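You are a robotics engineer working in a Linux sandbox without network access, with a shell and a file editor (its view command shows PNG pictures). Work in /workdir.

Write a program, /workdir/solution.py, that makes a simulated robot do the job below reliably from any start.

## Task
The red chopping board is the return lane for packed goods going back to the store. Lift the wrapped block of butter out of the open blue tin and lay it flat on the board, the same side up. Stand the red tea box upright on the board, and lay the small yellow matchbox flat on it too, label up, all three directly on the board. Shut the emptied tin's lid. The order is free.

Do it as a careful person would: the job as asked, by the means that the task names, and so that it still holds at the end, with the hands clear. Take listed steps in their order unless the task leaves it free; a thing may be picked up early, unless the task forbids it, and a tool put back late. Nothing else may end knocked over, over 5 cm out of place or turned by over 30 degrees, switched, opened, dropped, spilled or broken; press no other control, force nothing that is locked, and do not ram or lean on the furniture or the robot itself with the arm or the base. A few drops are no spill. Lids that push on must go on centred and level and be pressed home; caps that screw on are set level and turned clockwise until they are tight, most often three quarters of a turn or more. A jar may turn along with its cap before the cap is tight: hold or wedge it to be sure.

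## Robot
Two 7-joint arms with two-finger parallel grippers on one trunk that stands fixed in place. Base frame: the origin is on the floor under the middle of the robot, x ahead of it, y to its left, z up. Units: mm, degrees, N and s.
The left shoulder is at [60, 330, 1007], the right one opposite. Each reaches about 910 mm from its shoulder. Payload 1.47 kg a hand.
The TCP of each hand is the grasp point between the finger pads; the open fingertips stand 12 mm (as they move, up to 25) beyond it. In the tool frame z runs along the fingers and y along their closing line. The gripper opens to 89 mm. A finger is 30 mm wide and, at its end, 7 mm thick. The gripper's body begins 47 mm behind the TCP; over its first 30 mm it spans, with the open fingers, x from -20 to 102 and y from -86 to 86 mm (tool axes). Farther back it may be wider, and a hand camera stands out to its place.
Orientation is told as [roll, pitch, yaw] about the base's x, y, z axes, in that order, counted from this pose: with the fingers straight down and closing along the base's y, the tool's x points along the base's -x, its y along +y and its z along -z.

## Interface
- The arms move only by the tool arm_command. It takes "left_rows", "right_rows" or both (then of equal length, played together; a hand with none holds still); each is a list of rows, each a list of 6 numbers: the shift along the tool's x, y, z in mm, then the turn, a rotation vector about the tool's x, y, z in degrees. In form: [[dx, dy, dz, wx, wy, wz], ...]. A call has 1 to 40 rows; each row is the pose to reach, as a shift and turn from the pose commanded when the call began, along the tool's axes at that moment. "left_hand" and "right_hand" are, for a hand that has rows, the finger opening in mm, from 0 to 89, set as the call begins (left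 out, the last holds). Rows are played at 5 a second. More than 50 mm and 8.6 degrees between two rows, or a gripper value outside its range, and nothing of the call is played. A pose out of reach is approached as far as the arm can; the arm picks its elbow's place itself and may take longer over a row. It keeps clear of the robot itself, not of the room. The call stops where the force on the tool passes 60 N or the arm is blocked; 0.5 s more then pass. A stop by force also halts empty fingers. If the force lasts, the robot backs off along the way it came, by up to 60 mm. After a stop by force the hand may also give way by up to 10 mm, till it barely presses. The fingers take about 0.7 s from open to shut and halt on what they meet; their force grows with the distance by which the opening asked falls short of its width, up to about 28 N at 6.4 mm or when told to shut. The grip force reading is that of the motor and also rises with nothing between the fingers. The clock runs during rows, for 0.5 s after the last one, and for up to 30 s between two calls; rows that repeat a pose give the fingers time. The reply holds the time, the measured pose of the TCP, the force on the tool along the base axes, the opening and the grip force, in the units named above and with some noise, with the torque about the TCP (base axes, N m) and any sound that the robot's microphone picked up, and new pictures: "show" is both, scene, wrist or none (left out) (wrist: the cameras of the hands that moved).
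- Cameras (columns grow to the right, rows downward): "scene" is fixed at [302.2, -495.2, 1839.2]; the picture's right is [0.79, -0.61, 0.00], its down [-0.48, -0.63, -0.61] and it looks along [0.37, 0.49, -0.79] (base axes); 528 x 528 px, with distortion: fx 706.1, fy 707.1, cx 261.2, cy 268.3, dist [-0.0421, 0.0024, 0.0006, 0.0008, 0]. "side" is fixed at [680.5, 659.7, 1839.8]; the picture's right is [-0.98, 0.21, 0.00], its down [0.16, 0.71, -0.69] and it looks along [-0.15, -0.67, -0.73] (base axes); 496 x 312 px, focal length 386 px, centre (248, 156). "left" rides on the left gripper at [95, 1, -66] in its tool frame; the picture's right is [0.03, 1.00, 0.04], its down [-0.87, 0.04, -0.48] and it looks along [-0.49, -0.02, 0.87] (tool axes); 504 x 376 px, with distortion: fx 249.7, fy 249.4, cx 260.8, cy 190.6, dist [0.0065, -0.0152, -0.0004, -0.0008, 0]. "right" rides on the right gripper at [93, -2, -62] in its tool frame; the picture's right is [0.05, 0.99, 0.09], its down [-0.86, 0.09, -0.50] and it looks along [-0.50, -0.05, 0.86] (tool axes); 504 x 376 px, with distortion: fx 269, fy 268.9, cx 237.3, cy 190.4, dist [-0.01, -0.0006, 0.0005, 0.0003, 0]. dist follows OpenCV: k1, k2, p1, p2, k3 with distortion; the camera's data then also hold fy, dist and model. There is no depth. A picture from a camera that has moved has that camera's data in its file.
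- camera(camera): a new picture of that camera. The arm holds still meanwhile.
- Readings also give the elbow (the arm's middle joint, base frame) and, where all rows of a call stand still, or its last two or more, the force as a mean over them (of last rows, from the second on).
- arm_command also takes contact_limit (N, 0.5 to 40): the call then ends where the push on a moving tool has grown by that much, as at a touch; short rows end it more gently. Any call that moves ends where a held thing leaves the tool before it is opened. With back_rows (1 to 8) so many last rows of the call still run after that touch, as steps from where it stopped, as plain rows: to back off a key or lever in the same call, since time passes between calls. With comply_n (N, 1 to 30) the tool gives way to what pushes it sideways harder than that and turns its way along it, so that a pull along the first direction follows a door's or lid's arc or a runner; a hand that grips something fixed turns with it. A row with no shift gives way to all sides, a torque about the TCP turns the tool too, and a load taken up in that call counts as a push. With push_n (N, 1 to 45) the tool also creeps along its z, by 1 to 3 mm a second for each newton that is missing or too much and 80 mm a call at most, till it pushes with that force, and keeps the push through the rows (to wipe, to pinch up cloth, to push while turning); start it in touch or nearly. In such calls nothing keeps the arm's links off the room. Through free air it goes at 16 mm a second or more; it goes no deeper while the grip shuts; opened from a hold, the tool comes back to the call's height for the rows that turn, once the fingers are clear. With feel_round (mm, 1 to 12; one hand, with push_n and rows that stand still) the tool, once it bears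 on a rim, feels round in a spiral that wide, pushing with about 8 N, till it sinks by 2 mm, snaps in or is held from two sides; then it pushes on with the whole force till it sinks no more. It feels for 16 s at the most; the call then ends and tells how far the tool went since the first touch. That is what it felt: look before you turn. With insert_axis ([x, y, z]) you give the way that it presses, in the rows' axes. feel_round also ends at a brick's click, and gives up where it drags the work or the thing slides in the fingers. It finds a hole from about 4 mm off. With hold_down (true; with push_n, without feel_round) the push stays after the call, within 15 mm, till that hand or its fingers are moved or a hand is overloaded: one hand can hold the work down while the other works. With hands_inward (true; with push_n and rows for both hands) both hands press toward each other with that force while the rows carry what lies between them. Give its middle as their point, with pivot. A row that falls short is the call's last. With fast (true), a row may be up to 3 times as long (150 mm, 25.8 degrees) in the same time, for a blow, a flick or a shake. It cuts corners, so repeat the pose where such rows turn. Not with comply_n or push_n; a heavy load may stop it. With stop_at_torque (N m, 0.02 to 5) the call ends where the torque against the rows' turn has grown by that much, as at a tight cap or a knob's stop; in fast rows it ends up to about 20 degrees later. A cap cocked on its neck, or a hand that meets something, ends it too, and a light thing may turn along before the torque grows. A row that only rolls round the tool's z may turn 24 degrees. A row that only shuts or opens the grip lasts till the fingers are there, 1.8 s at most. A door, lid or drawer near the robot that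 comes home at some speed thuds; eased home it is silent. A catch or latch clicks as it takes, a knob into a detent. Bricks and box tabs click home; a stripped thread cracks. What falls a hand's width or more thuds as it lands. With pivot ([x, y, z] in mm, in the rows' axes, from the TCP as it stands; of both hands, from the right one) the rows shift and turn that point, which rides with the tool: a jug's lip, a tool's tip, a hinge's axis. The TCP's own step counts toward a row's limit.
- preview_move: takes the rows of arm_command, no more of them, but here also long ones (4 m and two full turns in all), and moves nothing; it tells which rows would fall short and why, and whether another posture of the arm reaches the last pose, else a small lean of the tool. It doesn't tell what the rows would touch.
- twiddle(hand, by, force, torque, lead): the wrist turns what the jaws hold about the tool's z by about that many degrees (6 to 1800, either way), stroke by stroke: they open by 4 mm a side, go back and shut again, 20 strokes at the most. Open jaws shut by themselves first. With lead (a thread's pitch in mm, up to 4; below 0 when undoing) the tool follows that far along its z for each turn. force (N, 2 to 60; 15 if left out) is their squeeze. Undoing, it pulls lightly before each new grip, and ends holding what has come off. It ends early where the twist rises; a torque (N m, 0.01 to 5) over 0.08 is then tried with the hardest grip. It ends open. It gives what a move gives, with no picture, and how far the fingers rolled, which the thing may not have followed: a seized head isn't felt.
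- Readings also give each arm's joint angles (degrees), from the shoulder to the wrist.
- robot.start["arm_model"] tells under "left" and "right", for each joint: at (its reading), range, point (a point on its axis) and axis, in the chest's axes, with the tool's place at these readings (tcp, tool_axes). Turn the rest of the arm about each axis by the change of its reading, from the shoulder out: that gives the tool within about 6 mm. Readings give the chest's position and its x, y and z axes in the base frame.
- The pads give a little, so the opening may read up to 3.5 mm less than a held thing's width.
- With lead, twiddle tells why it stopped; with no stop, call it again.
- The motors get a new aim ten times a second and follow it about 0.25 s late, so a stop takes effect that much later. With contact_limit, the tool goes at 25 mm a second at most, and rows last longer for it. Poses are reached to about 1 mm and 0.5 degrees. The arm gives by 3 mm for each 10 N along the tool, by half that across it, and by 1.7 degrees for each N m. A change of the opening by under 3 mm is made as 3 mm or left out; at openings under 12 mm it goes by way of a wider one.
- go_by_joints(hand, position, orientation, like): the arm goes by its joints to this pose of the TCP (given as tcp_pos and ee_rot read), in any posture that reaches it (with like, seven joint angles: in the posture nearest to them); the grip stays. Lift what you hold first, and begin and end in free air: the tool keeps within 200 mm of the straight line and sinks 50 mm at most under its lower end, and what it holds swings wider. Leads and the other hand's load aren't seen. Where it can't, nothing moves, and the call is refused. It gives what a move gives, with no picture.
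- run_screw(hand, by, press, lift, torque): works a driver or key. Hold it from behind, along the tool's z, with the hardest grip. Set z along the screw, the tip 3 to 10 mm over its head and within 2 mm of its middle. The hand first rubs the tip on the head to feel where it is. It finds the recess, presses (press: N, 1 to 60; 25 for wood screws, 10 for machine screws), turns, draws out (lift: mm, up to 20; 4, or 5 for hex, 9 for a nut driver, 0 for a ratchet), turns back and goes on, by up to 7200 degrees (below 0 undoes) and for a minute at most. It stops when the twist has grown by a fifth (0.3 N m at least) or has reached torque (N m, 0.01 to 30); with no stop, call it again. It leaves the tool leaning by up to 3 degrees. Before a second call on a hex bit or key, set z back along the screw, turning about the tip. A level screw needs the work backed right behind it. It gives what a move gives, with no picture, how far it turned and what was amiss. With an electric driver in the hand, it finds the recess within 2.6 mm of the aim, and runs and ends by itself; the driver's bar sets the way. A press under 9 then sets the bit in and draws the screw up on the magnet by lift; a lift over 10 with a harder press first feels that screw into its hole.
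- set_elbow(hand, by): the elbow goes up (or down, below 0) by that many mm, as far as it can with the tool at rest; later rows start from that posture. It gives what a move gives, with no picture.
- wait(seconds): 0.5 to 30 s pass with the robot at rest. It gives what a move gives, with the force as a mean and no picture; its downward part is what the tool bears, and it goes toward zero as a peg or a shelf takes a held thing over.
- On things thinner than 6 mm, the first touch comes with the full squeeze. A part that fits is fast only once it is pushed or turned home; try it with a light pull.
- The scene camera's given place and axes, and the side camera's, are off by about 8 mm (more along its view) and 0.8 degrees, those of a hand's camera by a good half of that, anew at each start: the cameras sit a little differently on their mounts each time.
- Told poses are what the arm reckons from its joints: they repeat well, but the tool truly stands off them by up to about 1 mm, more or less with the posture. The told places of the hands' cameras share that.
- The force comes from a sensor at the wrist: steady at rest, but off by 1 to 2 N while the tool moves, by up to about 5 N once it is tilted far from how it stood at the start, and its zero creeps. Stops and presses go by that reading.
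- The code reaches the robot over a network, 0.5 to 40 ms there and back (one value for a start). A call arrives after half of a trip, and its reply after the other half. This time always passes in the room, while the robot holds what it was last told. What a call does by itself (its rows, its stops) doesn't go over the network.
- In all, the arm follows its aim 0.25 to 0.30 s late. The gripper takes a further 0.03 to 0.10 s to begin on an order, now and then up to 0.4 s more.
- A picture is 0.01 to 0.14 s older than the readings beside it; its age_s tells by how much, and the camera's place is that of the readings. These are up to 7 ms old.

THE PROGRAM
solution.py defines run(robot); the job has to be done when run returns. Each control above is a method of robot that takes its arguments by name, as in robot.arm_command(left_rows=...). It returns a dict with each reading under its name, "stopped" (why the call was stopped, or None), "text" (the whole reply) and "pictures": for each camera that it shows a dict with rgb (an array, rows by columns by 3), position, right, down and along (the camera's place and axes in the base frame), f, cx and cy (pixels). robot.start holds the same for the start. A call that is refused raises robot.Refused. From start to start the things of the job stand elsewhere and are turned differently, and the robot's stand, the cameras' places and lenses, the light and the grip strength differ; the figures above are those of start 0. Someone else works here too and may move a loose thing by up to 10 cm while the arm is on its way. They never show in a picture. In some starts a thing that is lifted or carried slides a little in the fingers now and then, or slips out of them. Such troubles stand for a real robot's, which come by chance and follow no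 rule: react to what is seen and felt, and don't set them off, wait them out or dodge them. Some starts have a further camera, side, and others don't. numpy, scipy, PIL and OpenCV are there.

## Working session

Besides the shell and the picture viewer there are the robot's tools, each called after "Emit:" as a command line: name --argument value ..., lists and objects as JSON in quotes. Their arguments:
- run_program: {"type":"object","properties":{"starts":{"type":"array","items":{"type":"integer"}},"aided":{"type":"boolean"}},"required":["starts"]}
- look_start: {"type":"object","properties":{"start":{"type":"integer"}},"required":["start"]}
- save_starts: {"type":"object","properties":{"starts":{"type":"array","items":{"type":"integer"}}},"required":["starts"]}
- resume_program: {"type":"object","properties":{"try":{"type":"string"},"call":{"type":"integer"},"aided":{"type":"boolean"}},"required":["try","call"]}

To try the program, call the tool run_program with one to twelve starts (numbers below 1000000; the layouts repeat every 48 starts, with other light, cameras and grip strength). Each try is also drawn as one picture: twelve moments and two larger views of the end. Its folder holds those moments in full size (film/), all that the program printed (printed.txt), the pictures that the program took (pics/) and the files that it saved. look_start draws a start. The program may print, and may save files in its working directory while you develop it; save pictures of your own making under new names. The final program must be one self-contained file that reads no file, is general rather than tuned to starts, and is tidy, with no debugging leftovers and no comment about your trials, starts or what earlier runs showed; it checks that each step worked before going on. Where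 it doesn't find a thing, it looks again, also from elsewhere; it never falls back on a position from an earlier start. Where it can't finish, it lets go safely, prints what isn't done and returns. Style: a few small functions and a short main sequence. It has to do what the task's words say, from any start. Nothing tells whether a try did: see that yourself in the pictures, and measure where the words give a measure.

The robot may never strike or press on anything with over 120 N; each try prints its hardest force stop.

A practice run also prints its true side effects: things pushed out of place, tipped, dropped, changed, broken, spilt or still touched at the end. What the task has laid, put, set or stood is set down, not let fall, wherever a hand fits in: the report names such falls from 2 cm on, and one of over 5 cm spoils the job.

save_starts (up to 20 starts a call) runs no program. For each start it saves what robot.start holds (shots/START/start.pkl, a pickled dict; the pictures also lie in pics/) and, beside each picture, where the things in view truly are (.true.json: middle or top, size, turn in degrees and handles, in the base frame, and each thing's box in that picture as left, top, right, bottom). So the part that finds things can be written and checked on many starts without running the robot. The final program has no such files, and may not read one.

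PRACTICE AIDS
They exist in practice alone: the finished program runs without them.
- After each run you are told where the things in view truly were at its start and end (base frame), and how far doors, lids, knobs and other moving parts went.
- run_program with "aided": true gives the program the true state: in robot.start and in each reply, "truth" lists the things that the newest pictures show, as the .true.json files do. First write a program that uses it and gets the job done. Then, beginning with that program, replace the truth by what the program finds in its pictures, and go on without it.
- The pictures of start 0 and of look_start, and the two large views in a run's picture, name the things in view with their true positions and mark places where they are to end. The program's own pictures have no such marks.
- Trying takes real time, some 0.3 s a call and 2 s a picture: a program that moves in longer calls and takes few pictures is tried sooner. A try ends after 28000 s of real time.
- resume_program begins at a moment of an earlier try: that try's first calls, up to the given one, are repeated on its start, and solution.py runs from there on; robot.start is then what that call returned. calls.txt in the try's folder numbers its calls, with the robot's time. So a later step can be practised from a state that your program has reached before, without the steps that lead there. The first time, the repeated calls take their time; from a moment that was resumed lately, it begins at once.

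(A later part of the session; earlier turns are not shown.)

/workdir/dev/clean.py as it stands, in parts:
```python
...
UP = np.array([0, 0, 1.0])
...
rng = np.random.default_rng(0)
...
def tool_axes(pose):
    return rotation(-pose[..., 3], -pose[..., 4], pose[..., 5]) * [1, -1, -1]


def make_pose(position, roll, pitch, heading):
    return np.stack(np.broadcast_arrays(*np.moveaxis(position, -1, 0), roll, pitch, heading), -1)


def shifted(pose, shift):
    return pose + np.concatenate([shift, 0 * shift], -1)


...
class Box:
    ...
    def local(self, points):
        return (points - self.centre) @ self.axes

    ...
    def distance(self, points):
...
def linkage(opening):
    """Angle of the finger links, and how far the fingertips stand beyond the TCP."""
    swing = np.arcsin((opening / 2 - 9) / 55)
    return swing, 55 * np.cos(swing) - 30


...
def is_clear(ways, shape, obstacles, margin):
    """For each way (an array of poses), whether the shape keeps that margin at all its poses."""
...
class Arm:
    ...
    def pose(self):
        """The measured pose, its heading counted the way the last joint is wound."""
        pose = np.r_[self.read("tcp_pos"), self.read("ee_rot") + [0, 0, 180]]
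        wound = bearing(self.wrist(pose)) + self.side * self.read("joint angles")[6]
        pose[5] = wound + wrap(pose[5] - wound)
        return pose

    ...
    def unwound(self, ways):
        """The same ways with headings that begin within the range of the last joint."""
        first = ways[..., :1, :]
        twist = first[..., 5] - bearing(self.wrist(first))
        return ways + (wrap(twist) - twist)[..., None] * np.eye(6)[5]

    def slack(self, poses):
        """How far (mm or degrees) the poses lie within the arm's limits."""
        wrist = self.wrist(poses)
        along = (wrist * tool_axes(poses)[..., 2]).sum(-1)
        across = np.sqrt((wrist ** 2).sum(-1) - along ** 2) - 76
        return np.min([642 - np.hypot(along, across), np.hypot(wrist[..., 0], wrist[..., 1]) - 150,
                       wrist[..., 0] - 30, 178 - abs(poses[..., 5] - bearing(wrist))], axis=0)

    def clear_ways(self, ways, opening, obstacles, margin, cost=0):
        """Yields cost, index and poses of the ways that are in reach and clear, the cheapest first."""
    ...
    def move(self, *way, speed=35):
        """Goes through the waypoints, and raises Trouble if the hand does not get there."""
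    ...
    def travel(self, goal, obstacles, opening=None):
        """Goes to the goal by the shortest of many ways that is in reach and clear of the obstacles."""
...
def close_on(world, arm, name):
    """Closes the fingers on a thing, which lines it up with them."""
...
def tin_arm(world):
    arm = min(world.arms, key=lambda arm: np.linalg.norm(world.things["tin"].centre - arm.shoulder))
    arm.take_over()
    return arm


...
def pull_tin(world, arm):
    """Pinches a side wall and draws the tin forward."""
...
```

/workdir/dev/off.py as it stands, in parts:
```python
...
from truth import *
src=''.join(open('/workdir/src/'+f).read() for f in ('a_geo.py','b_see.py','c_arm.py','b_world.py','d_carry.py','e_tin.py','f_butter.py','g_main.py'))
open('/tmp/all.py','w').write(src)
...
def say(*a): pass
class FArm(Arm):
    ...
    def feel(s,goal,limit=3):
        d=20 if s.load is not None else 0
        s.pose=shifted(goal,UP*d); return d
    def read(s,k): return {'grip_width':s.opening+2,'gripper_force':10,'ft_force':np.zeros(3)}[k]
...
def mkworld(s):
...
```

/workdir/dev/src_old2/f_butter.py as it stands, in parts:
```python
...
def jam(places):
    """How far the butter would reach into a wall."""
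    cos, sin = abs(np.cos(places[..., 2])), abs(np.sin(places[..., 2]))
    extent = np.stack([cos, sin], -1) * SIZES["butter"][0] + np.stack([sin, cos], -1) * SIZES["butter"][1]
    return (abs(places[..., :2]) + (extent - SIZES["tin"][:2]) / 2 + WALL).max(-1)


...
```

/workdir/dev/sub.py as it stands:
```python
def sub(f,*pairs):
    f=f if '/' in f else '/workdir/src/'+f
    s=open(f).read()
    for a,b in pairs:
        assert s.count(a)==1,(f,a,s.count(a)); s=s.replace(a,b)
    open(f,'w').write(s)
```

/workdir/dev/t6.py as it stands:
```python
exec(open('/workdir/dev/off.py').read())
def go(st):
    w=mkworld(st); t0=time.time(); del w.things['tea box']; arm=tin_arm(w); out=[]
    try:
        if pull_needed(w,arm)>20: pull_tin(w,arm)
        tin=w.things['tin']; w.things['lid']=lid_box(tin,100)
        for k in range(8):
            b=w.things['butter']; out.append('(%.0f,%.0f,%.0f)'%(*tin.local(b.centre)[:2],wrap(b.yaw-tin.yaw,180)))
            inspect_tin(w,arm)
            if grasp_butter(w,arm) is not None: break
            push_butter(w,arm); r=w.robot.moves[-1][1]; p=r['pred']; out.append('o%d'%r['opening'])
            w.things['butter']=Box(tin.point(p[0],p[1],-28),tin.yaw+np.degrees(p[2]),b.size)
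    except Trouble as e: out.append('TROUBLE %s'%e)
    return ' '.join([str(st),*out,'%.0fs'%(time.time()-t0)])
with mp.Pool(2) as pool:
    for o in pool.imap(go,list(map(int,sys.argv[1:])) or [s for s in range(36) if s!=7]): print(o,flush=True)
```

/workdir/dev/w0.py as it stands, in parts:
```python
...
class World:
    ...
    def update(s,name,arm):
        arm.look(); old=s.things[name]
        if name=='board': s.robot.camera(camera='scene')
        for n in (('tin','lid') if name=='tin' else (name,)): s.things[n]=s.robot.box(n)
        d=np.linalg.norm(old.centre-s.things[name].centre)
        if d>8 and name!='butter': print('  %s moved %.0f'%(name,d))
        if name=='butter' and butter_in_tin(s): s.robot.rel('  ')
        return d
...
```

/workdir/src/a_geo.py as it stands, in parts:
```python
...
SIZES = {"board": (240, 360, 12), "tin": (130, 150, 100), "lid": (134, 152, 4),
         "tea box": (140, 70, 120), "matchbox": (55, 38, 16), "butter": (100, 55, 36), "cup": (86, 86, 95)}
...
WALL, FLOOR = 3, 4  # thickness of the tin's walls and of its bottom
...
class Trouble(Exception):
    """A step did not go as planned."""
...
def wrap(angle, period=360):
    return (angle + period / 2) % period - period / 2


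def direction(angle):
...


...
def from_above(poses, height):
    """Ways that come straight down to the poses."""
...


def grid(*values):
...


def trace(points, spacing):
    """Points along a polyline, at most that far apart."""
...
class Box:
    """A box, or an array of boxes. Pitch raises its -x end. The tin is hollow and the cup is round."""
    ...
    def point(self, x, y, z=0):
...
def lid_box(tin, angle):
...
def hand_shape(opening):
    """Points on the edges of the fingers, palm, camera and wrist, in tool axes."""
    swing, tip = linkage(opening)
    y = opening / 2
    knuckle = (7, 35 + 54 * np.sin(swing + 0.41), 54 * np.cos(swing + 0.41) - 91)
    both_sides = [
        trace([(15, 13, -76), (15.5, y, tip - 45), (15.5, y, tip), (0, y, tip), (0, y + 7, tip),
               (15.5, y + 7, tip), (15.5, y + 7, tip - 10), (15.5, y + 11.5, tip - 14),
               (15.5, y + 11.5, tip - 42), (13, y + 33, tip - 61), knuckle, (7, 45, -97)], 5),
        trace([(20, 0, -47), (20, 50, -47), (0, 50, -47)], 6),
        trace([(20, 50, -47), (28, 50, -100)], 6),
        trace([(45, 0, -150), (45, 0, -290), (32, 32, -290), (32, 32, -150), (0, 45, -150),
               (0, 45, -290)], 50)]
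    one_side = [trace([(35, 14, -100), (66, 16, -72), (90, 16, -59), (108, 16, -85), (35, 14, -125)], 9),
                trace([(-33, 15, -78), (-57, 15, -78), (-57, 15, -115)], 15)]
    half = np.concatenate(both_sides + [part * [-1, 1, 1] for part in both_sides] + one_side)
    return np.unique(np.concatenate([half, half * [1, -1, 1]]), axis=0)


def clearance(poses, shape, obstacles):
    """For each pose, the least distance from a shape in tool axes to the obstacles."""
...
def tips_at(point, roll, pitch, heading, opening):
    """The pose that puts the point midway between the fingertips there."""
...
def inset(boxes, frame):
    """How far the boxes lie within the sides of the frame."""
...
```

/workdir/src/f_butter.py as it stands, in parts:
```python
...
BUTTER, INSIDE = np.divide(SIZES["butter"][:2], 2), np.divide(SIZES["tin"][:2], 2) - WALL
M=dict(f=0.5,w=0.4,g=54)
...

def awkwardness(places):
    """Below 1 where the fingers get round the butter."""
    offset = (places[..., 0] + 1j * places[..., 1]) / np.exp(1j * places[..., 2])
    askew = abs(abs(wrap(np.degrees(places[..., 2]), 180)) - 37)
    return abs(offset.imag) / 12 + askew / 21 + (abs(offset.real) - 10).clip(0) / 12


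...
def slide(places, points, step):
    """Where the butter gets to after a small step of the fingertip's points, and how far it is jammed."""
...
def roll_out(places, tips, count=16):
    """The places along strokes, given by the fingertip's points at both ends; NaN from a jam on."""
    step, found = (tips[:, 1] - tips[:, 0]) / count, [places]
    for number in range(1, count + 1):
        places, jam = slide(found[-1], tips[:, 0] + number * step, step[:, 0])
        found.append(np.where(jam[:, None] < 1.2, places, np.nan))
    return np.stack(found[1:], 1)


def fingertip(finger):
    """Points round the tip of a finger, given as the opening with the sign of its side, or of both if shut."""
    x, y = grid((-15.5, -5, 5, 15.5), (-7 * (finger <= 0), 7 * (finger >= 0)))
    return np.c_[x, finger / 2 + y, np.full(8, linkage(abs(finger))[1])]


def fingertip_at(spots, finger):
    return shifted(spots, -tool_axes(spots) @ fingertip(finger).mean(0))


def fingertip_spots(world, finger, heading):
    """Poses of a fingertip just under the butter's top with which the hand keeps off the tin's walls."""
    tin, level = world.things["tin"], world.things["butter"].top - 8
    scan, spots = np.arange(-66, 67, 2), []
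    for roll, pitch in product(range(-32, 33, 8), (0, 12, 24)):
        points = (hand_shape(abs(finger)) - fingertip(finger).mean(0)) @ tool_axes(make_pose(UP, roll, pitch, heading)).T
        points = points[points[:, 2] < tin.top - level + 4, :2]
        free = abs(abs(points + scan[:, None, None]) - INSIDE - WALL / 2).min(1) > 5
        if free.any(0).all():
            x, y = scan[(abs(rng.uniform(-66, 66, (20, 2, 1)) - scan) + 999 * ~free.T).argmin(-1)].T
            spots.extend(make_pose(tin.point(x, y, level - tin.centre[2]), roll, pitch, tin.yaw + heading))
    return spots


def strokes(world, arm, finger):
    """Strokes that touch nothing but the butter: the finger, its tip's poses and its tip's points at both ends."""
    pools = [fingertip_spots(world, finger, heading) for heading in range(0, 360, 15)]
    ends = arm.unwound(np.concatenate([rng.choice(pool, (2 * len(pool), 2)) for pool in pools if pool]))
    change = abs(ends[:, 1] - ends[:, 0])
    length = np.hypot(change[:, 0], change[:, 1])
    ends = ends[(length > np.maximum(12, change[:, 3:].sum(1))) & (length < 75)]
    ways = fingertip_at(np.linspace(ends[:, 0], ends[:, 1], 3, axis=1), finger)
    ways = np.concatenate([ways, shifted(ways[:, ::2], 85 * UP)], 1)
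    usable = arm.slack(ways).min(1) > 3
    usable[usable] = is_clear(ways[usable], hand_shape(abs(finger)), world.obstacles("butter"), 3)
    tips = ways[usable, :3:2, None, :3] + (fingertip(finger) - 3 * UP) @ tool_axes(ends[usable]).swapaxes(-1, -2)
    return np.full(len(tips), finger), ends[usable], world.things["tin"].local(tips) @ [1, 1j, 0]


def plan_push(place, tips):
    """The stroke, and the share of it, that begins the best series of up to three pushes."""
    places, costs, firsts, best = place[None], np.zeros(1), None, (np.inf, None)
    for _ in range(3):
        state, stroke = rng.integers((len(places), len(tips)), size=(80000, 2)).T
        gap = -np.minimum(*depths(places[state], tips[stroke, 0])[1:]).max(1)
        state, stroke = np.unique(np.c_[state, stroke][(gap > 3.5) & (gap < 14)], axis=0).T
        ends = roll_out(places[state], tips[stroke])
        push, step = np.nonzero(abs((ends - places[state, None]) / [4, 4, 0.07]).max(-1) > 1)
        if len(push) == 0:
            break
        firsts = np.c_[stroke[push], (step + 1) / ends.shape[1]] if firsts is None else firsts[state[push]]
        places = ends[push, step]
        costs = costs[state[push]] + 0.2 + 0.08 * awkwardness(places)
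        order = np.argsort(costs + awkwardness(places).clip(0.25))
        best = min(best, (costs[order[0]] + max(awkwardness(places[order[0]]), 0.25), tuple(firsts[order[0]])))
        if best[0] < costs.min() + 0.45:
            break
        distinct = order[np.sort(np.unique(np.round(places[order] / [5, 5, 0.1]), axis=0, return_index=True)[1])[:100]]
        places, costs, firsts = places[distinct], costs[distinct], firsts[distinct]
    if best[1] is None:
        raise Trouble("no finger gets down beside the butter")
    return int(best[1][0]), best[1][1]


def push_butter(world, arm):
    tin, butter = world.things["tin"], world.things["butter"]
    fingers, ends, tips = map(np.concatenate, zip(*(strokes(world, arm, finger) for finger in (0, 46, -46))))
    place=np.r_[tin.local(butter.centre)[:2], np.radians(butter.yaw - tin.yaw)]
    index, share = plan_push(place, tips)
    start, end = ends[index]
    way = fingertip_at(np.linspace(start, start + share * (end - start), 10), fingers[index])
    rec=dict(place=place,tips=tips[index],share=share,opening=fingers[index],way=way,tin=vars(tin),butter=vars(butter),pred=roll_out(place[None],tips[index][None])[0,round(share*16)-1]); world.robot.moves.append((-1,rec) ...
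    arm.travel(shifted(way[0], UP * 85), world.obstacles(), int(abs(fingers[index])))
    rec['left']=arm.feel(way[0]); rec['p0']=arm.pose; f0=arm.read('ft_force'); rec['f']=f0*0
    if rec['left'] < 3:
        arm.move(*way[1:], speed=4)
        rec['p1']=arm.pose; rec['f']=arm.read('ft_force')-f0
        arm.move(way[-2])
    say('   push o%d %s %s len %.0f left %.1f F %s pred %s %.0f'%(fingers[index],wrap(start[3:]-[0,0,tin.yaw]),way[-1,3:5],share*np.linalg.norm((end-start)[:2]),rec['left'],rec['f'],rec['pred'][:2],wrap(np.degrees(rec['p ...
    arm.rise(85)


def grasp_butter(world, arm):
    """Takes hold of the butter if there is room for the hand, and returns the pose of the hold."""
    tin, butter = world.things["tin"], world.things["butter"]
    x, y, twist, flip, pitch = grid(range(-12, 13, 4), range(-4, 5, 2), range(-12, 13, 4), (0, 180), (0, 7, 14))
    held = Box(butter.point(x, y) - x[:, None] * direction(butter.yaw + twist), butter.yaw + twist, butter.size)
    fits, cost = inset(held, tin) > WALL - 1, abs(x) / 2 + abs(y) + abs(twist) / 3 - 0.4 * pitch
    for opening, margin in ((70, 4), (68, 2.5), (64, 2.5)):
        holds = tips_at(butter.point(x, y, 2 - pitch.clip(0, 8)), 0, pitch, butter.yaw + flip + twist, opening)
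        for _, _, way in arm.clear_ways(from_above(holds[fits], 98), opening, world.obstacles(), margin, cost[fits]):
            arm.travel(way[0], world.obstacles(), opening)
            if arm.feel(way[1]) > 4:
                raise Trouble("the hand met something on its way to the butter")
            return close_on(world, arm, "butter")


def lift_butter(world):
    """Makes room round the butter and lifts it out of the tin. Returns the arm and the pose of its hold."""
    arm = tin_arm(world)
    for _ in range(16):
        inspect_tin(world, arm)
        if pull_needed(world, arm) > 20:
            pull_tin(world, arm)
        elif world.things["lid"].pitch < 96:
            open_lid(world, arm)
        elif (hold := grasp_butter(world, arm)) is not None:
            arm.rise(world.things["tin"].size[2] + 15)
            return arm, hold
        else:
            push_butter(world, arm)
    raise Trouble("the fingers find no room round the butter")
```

```bash
cd /workdir/dev; python - <<'E'
from sub import sub
sub('a_geo.py',('''(15.5, y + 7, tip - 10), (15.5, y + 11.5, tip - 14),
               (15.5, y + 11.5, tip - 42), (13, y + 33, tip - 61), knuckle''','''(15.5, y + 7, tip - 8), (15.5, y + 13.3, tip - 8), (0, y + 13.3, tip - 8)], 5),
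        trace([(15.5, y + 13.3, tip - 8), (15.5, y + 13.3, tip - 40), (13, y + 33, tip - 58), knuckle'''))
s=open('/workdir/src/f_butter.py').read()
a=s.index('def grasp_butter('); b=s.index('def lift_butter(')
s=s[:a]+'''def butter_ways(world, arm, opening, margin):
    """Yields ways on which the fingers go down round the butter and swing it to the middle of the tin.

    The knuckles stay near the middle all along, so at first the hand leans toward the butter.
    """
    tin, butter, obstacles = world.things["tin"], world.things["butter"], round_butter(world)
    along, turn, x, y = grid(range(-9, 10, 3), range(0, 360, 2), (-3, 0, 3), (-3, 0, 3))
    heading, tips = tin.yaw + turn, butter.point(along, 0, 1)
    twist = abs(wrap(heading - butter.yaw, 180))
    lean = (tips - tin.point(x, y)) @ [1, 1j, 0] / np.exp(1j * np.radians(heading))
    roll, pitch, swing = np.degrees(-lean.imag / 75), np.degrees(lean.real / 75), lean.imag[:, None] * direction(heading - 90)
    ways = from_above(tips_at(tips, roll, pitch, heading, opening), 105)
    held = Box(butter.centre + swing, heading, butter.size)
    fits = (twist < 32) & (abs(abs(wrap(turn, 180)) - 37) < 14) & (inset(held, tin) > WALL - 2)
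    cost = abs(along) + twist / 3 + abs(abs(wrap(turn, 180)) - 37) / 2 + abs(pitch) / 3 + abs(x) / 2 + abs(y) / 2
    for _, index, way in arm.clear_ways(ways[fits], opening, obstacles + [butter], margin, cost[fits]):
        upright = tips_at((tips + swing)[fits][index], 0, *way[1, 4:], opening)
        if arm.slack(upright) > 0 and clearance(upright, hand_shape(opening), obstacles) > margin:
            yield *way, upright


def grasp_butter(world, arm):
    """Takes hold of the butter if there is room for the hand, and returns the pose of the hold."""
    for margin, opening in product((4.5, 3), (70, 66, 76, 82)):
        for above, round_it, upright in butter_ways(world, arm, opening, margin):
            arm.travel(above, world.obstacles(), opening)
            left = arm.feel(round_it); say('   grasp m%.1f o%d %s left %.1f'%(margin,opening,wrap(round_it[3:]-[0,0,world.things['tin'].yaw]),left))
            if left > 4:
                raise Trouble("the hand met something on its way to the butter")
            arm.move(upright, speed=4)
            return close_on(world, arm, "butter")


'''+s[b:]
s=s.replace('''def awkwardness(''','''def round_butter(world):
    """The obstacles round the butter. The lid counts as thick, so that no part of the hand gets behind it."""
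    lid = world.things["lid"]
    return world.obstacles("butter") + [replace(lid, centre=lid.point(-6, 0, 46), size=np.add(lid.size, [12, 0, 96]))]


def awkwardness(''')
open('/workdir/src/f_butter.py','w').write(s)
E
cat > t8.py <<'E'
# map of the places where the butter can be grasped
exec(open('/workdir/dev/off.py').read())
w=mkworld(int(sys.argv[1])); del w.things['tea box']; arm=tin_arm(w); pull_tin(w,arm); tin=w.things['tin']; w.things['lid']=lid_box(tin,100)
def go(psi):
    rows=[]
    for u in (-16,-8,0,8,16):
        r=''
        for v in range(-28,29,4):
            c=(u+1j*v)*np.exp(1j*np.radians(psi)); b=w.things['butter']=Box(tin.point(c.real,c.imag,-28),tin.yaw+psi,SIZES['butter'])
            if inset(b,tin)<2: r+=' '; continue
            r+=next((ch for ch,m in(('#',4.5),('+',3)) for o in(70,66,76,82) for _ in butter_ways(w,arm,o,m)),'.')
        rows.append(r)
    return '%4d '%psi+'|'.join(rows)
with mp.Pool(2) as pool:
    for o in pool.imap(go,[4,8,12,16,24,38,50,56,60,64,68,-8,-16,-38,-56,-64]): print(o,flush=True)
E
time python t8.py 11
```

```text
   4                |...............|...............|...............|               
   8                |...........    |...............|    ...........|               
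  12                |........       |...............|       ........|               
  16                |......+        | ....+++...... |        .......|               
  24                | ....+#        |    ++##++.    |        ...... |               
  38     .          |   #####       |     #####     |       #+++.   |          .    
  50       .        |   +#####      |    +####++    |      ++++..   |        .      
  56       +.       |   +++++++     |    .+++++.    |     .++++..   |       ..      
  60       ...      |   .+++++.     |   ...+++...   |     .......   |      ...      
  64        ...     |  .........    |   .........   |    .........  |     ...       
  68       .....    |  ..........   |  ...........  |   ..........  |    .....      
  -8                |    ...........|...............|...........    |               
 -16                |        +......| ......+++.... |.......        |               
 -38           .    |       #####   |     #####     |   .+++#       |    .          
 -56        .+      |     +++++++   |    .+++++.    |   ..++++.     |      ..       
 -64      ...       |    .........  |   .........   |  .........    |       ...     
real	2m9.004s
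user	3m50.925s
sys	0m7.479s
```

```bash
cd /workdir/dev; cat > /tmp/d.py <<'E'
exec(open('/workdir/dev/off.py').read())
w=mkworld(11); del w.things['tea box']; arm=tin_arm(w); pull_tin(w,arm); tin=w.things['tin']; w.things['lid']=lid_box(tin,100)
b=w.things['butter']=Box(tin.point(0,0,-28),tin.yaw+64,SIZES['butter'])
for o in (70,76,82,88):
  for h in (32,36,40,44):
    p=tips_at(b.point(0,0,1),0,0,tin.yaw+180+h,o); S=hand_shape(o); P=p[:3]+S@tool_axes(p).T
    print(o,h,*[('%.1f'%B.distance(P).min(),S[B.distance(P).argmin()]) for B in (tin,b,round_butter(w)[-1])])
E
python /tmp/d.py
```

```text
70 32 ('2.7', array([ -7. ,  77.4, -57.5])) ('-6.0', array([-15.5,  35. ,   9.5])) ('7.6', array([-57., -15., -78.]))
70 36 ('0.5', array([ 90., -16., -59.])) ('-3.9', array([-15.5,  35. ,   9.5])) ('8.6', array([ -8.2, -75.5, -53.9]))
70 40 ('0.9', array([ 90., -16., -59.])) ('-1.8', array([ 15.5, -35. ,   5. ])) ('5.2', array([ -7. , -77.4, -57.5]))
70 44 ('0.5', array([ 90., -16., -59.])) ('0.1', array([-15.5,  35. ,   5. ])) ('2.0', array([ -7. , -77.4, -57.5]))
76 32 ('1.0', array([ -7. ,  79.4, -60.3])) ('-3.5', array([ 15.5, -38. ,   3.2])) ('7.3', array([-57., -15., -78.]))
76 36 ('-1.3', array([ 90., -16., -59.])) ('-1.2', array([-15.5,  38. ,   3.2])) ('7.5', array([ -8.2, -77.7, -56.5]))
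76 40 ('0.9', array([ 90., -16., -59.])) ('0.9', array([-15.5,  38. ,   3.2])) ('4.1', array([ -7. , -79.4, -60.3]))
76 44 ('-1.0', array([ 90., -16., -59.])) ('2.9', array([ 15.5, -38. ,  -1.3])) ('0.8', array([ -7. , -79.4, -60.3]))
82 32 ('-0.1', array([  8.2, -79.9, -59.2])) ('-0.9', array([-15.5,  41. ,   1.2])) ('7.0', array([-57., -15., -78.]))
82 36 ('-1.4', array([ 90., -16., -59.])) ('1.4', array([ 15.5, -41. ,  -3.3])) ('6.4', array([ -8.2, -79.9, -59.2]))
82 40 ('0.9', array([ 90., -16., -59.])) ('3.7', array([-15.5,  41. ,  -3.3])) ('3.1', array([ -7. , -81.3, -63.2]))
82 44 ('-1.0', array([ 90., -16., -59.])) ('5.7', array([-15.5,  41. ,  -7.8])) ('-0.4', array([ -7. , -81.3, -63.2]))
88 32 ('-1.4', array([ -9.4,  80.7, -58.1])) ('1.6', array([-15.5,  44. ,  -5.6])) ('6.6', array([-57., -15., -78.]))
88 36 ('-1.4', array([ 90., -16., -59.])) ('4.1', array([-15.5,  44. ,  -5.6])) ('5.3', array([ -8.2, -81.9, -62.3]))
88 40 ('0.9', array([ 90., -16., -59.])) ('6.4', array([-15.5,  44. , -10.1])) ('2.1', array([ -7. , -83.1, -66.5]))
88 44 ('-1.0', array([ 90., -16., -59.])) ('8.5', array([-15.5,  44. , -10.1])) ('-1.5', array([ -7. , -83.1, -66.5]))
```

```bash
cd /workdir/dev; python - <<'E'
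from sub import sub
sub('f_butter.py',('''    along, turn, x, y = grid(range(-9, 10, 3), range(0, 360, 2), (-3, 0, 3), (-3, 0, 3))
    heading, tips = tin.yaw + turn, butter.point(along, 0, 1)
''','''    along, depth, turn, x, y = grid(range(-9, 10, 3), (8, 11, 15, 20), range(24, 49, 2), (-3, 0, 3), (-6, -3, 0, 3, 6))
    heading = tin.yaw + 180 + np.copysign(turn, wrap(butter.yaw - tin.yaw, 180))
    tips = butter.point(along, 0, butter.size[2] / 2 - depth)
'''),
('''(twist < 32) & (abs(abs(wrap(turn, 180)) - 37) < 14) & (inset''','''(twist < opening - 54) & (inset'''),
('''abs(abs(wrap(turn, 180)) - 37) / 2 + abs(pitch) / 3 + abs(x) / 2 + abs(y) / 2''','''abs(turn - 38) / 2 + np.hypot(x, y) / 2 - depth / 2'''))
E
time python t8.py 11
```

```text
   4                |...............|...............|...............|               
   8                |...........    |...............|    ...........|               
  12                |........       |.......+.......|       ........|               
  16                |.....++        | .++++++++.+.. |        .......|               
  24                | ..++##        |    ######+    |        +++... |               
  38     .          |   #####       |     #####     |       #####   |          +    
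  50       #        |   ######      |    #######    |      #####+   |        +      
  56       +.       |   +++##++     |    +++#+++    |     +++++++   |       .+      
  60       ++.      |   +++++++     |   ++++++++.   |     ++++++.   |      ...      
  64        ...     |  ....++++.    |   ....+++..   |    ....++...  |     ...       
  68       .....    |  ..........   |  ...........  |   ..........  |    .....      
  -8                |    ...........|...............|...........    |               
 -16                |        ++.....| ..+.++++++++. |.......        |               
 -38           .    |       #####   |     #####     |   #####       |    +          
 -56        .+      |     ++##+++   |    +++#+++    |   +++++++     |      +.       
 -64      ...       |    .++++....  |   ..+++....   |  ...++....    |       ...     
real	1m43.030s
user	3m8.942s
sys	0m0.122s
```

```bash
cd /workdir/dev; python - <<'E'
from sub import sub
sub('f_butter.py',('''    """Points round the tip of a finger, given as the opening with the sign of its side, or of both if shut."""
    x, y = grid((-15.5, -5, 5, 15.5), (-7 * (finger <= 0), 7 * (finger >= 0)))
    return np.c_[x, finger / 2 + y, np.full(8, linkage(abs(finger))[1])]
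''','''    """Points on the part that pushes. A finger is the opening with the sign of its side, or 0 for both, shut."""
    sides, heights = ((0, np.sign(finger) * 7), (0, 10)) if finger else ((-13.3, 13.3), (7, 19))
    x, y, height = grid((-15.5, 0, 15.5), sides, heights)
    return np.c_[x, finger / 2 + y, linkage(abs(finger))[1] - height]
'''),
('''Poses of a fingertip just under the butter's top''','''Poses of a fingertip at the height of the butter's top'''),
('''world.things["butter"].top - 8''','''world.things["butter"].top'''),
('''product(range(-32, 33, 8), (0, 12, 24)):''','''product((-7, 0, 7), [0]) if finger else product(range(-32, 33, 8), (0, 12, 24)):'''),
('''rng.uniform(-66, 66, (20, 2, 1))''','''rng.uniform(-66, 66, (80 if finger else 20, 2, 1))'''),
('''np.arange(-66, 67, 2), []''','''np.arange(-66, 67), []'''),
('''hand_shape(abs(finger)), world.obstacles("butter"), 3)''','''hand_shape(abs(finger)), round_butter(world), 3)'''),
('''(fingertip(finger) - 3 * UP) @''','''fingertip(finger) @'''),
('''for finger in (0, 46, -46)''','''for finger in (0, 50, -50, 30, -30)'''),
('''    offset = (places[..., 0] + 1j * places[..., 1]) / np.exp(1j * places[..., 2])
    askew = abs(abs(wrap(np.degrees(places[..., 2]), 180)) - 37)
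    return abs(offset.imag) / 12 + askew / 21 + (abs(offset.real) - 10).clip(0) / 12
''','''    askew = abs(wrap(np.degrees(places[..., 2]), 180)) - 39
    return np.hypot(np.hypot(places[..., 0], places[..., 1]) / 22, askew / 24)
'''),
('''awkwardness(places).clip(0.25)''','''awkwardness(places).clip(0.45)'''),
('''max(awkwardness(places[order[0]]), 0.25)''','''max(awkwardness(places[order[0]]), 0.45)'''),
('''costs.min() + 0.45''','''costs.min() + 0.75'''),
('''+ 0.2 + 0.08 *''','''+ 0.2 + 0.08 *'''),
('''    if rec['left'] < 3:
        arm.move(*way[1:], speed=4)
''','''    if rec['left'] < 3.5:
        way[:, 2] += (arm.pose[2] - way[0, 2] + 0.5) * bool(world.readings["stopped"])
        arm.move(*way[1:], speed=4)
'''),
('''        places, jam = slide(found[-1], tips[:, 0] + number * step, step[:, 0])
        found.append(np.where(jam[:, None] < 1.2, places, np.nan))
''','''        places, jam = slide(found[-1], tips[:, 0] + number * step, step[:, 0])
        free &= jam < 1.2
        found.append(np.where(free[:, None], places, found[-1]))
'''),
('''    step, found = (tips[:, 1] - tips[:, 0]) / count, [places]''','''    step, found, free = (tips[:, 1] - tips[:, 0]) / count, [places], np.ones(len(places), bool)'''),
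('''at both ends; NaN from a jam on.''','''at both ends, up to any jam.'''),
('''order = np.argsort(costs + awkwardness(places).clip(0.45))''','''order = np.argsort(costs + awkwardness(places).clip(0.45), kind="stable")'''),
)
E
time python t6.py 2 11 18 19 28 31 35 1
```

```text
2 (-13,1,89) o0 (-23,-3,81) o-50 (-3,-4,68) o0 (-12,-4,60) 25s
11 (-16,-7,82) o50 (-1,-3,72) o-30 (13,-5,60) 16s
18 (-0,11,-76) o0 (-19,7,-73) o50 (-5,15,-63) o-30 (8,-3,-55) 22s
19 (12,17,80) o-30 (21,13,75) o-50 (23,17,74) o30 (25,13,78) o-50 (23,17,75) o0 (26,13,79) o0 (24,18,77) o0 (27,13,80) o-50 72s
28 (8,-15,-78) o30 (19,-13,-71) o-30 (22,-9,-74) o0 (20,-13,-72) o30 (23,-9,-75) o50 (22,-13,-74) o50 (22,-18,-74) o0 (25,-13,-77) o50 73s
31 (-19,5,89) o-50 (4,2,77) o0 (-13,5,69) o-50 (-8,-0,66) o-30 (8,-1,50) 36s
35 (-16,7,71) o50 (-3,5,65) o0 (-12,7,59) 18s
1 (-3,-16,1) o50 (-7,-5,-4) o-30 (-8,7,-11) o0 (-4,-14,-23) 27s
real	2m37.792s
user	4m27.193s
sys	0m1.439s
```

```bash
cd /workdir/dev; python - <<'E'
from sub import sub
s=open('/workdir/src/f_butter.py').read()
a=s.index('def fingertip('); b=s.index('def plan_push(')
s=s[:a]+'''def fingertip(finger):
    """Points round the tip. A finger is given as the opening with the sign of its side, or as 0 for both, shut."""
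    x, y = grid((-15.5, -5, 5, 15.5), (-7 * (finger <= 0), 7 * (finger >= 0)))
    return np.c_[x, finger / 2 + y, np.full(8, linkage(abs(finger))[1])]


def dipped(spots, finger):
    """The poses that dip just the thin end of a finger below the spots."""
    depth = 6.8 - abs(spots[..., 3:4]) / 4
    return shifted(spots, -tool_axes(spots) @ fingertip(finger).mean(0) - depth * UP)


def fingertip_spots(world, finger, heading):
    """Spots level with the butter's top where a finger can dip while the hand keeps off the tin's walls."""
    tin, level = world.things["tin"], world.things["butter"].top
    scan, spots = np.arange(-66, 67), []
    for roll in range(-21, 22, 7):
        pose = dipped(make_pose(level * UP, roll, 0, heading), finger)
        points = pose[:3] + hand_shape(abs(finger)) @ tool_axes(pose).T
        free = abs(abs(points[points[:, 2] < tin.top + 3, :2] + scan[:, None, None]) - INSIDE - WALL / 2).min(1) > 4.5
        if free.any(0).all():
            x, y = scan[(abs(rng.uniform(-66, 66, (50, 2, 1)) - scan) + 999 * ~free.T).argmin(-1)].T
            spots.extend(make_pose(tin.point(x, y, level - tin.centre[2]), roll, 0, tin.yaw + heading))
    return spots


def strokes(world, arm, finger):
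    """Strokes that touch nothing but the butter: the finger, and its spots and its tip's points at both ends."""
    pools = [fingertip_spots(world, finger, heading) for heading in range(0, 360, 10)]
    ends = arm.unwound(np.concatenate([rng.choice(pool, (2 * len(pool), 2)) for pool in pools if pool]))
    length = np.linalg.norm((ends[:, 1] - ends[:, 0])[:, :2], axis=1)
    ends = np.unique(ends[(length > 12) & (length < 70) & (abs(ends[:, 1, 3]) < 10)], axis=0)
    ways = dipped(np.linspace(ends[:, 0], ends[:, 1], 3, axis=1), finger)
    ways = np.concatenate([ways, shifted(ways[:, ::2], 85 * UP)], 1)
    usable = arm.slack(ways).min(1) > 3
    usable[usable] = is_clear(ways[usable], hand_shape(abs(finger)), round_butter(world), 2.5)
    tips = ways[usable, :3:2, None, :3] + fingertip(finger) @ tool_axes(ends[usable]).swapaxes(-1, -2)
    return np.full(len(tips), finger), ends[usable], world.things["tin"].local(tips) @ [1, 1j, 0]


'''+s[b:]
s=s.replace('(0, 50, -50, 30, -30)','(0, 46, -46)').replace('(gap > 3.5) & (gap < 14)','(gap > 3.5) & (gap < 18)')
open('/workdir/src/f_butter.py','w').write(s)
E
cat > t9.py <<'E'
# push plans from random places, with a fixed stroke library and a differing 'true' model
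exec(open('/workdir/dev/off.py').read())
w=mkworld(11); del w.things['tea box']; arm=tin_arm(w); pull_tin(w,arm); tin=w.things['tin']; w.things['lid']=lid_box(tin,100)
t=time.time(); F,E,T=map(np.concatenate,zip(*(strokes(w,arm,f) for f in (0,46,-46)))); print([(F==f).sum() for f in (0,46,-46)],time.time()-t)
TRUE=dict(f=float(sys.argv[1]),w=0.4,g=float(sys.argv[2])); PLAN=dict(M)
def go(p):
    p=np.array([p[0],p[1],np.radians(p[2])]); out=[]; t=time.time()
    for k in range(9):
        out.append('(%.0f,%.0f,%.0f)'%(p[0],p[1],wrap(np.degrees(p[2]),180)))
        if awkwardness(p)<0.97: break
        M.update(PLAN); i,sh=plan_push(p,T); M.update(TRUE); p=roll_out(p[None],T[i][None])[0,round(sh*16)-1]; out.append('s' if F[i] else 'o')
    return '%d '%k+''.join(out)+' %.0fs'%(time.time()-t)
with mp.Pool(2) as pool:
    for o in pool.imap(go,[(12,17,80),(8,-15,-78),(20,0,90),(20,20,90),(15,-10,85),(20,12,75),(20,-12,75),(-20,0,90),(-20,20,90),(-20,-15,78),(0,0,90),(0,20,90),(0,0,0),(10,20,0),(-10,-20,0),(8,-20,5)]): print(o,flush=True)
E
time python t9.py 0.5 54
```

```text
[np.int64(1050), np.int64(1096), np.int64(1102)] 4.080605506896973
3 (12,17,80)s(22,9,75)s(10,16,64)s(-8,18,46) 1s
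2 (8,-15,-78)o(-12,-15,-59)s(7,-2,-48) 0s
5 (20,0,-90)s(20,11,84)s(11,18,78)o(24,8,77)s(13,16,67)s(-8,17,46) 2s
8 (20,20,-90)s(27,17,-82)s(24,21,-86)s(28,18,-80)s(23,21,-85)s(27,18,-80)s(23,21,-85)s(27,18,-80)s(22,21,-84)s 2s
3 (15,-10,85)o(21,-8,79)s(17,7,67)s(3,16,53) 1s
3 (20,12,75)s(24,7,76)s(13,16,67)s(-8,17,47) 1s
3 (20,-12,75)o(23,-8,76)s(16,8,65)s(4,16,53) 1s
3 (-20,0,-90)s(-3,3,79)s(9,-8,70)s(-5,9,57) 1s
3 (-20,20,-90)s(-0,17,-74)o(-11,13,-68)s(8,17,-49) 1s
3 (-20,-15,78)s(1,-11,69)s(11,-14,60)s(-6,2,48) 1s
4 (0,0,-90)s(8,3,81)s(5,12,75)s(-9,16,61)s(3,1,54) 1s
5 (0,20,-90)s(-8,20,84)s(-20,16,71)s(-3,15,67)o(-12,15,58)s(6,1,48) 2s
2 (0,0,0)s(-2,17,-15)s(-6,-6,-33) 0s
2 (10,20,0)s(9,10,9)s(6,-9,27) 0s
3 (-10,-20,0)s(-8,-3,-10)s(-6,-18,-25)s(0,-2,-38) 1s
3 (8,-20,5)s(13,-16,-1)s(8,-8,-10)s(5,9,-27) 1s
real	0m13.349s
user	0m19.292s
sys	0m1.028s
```

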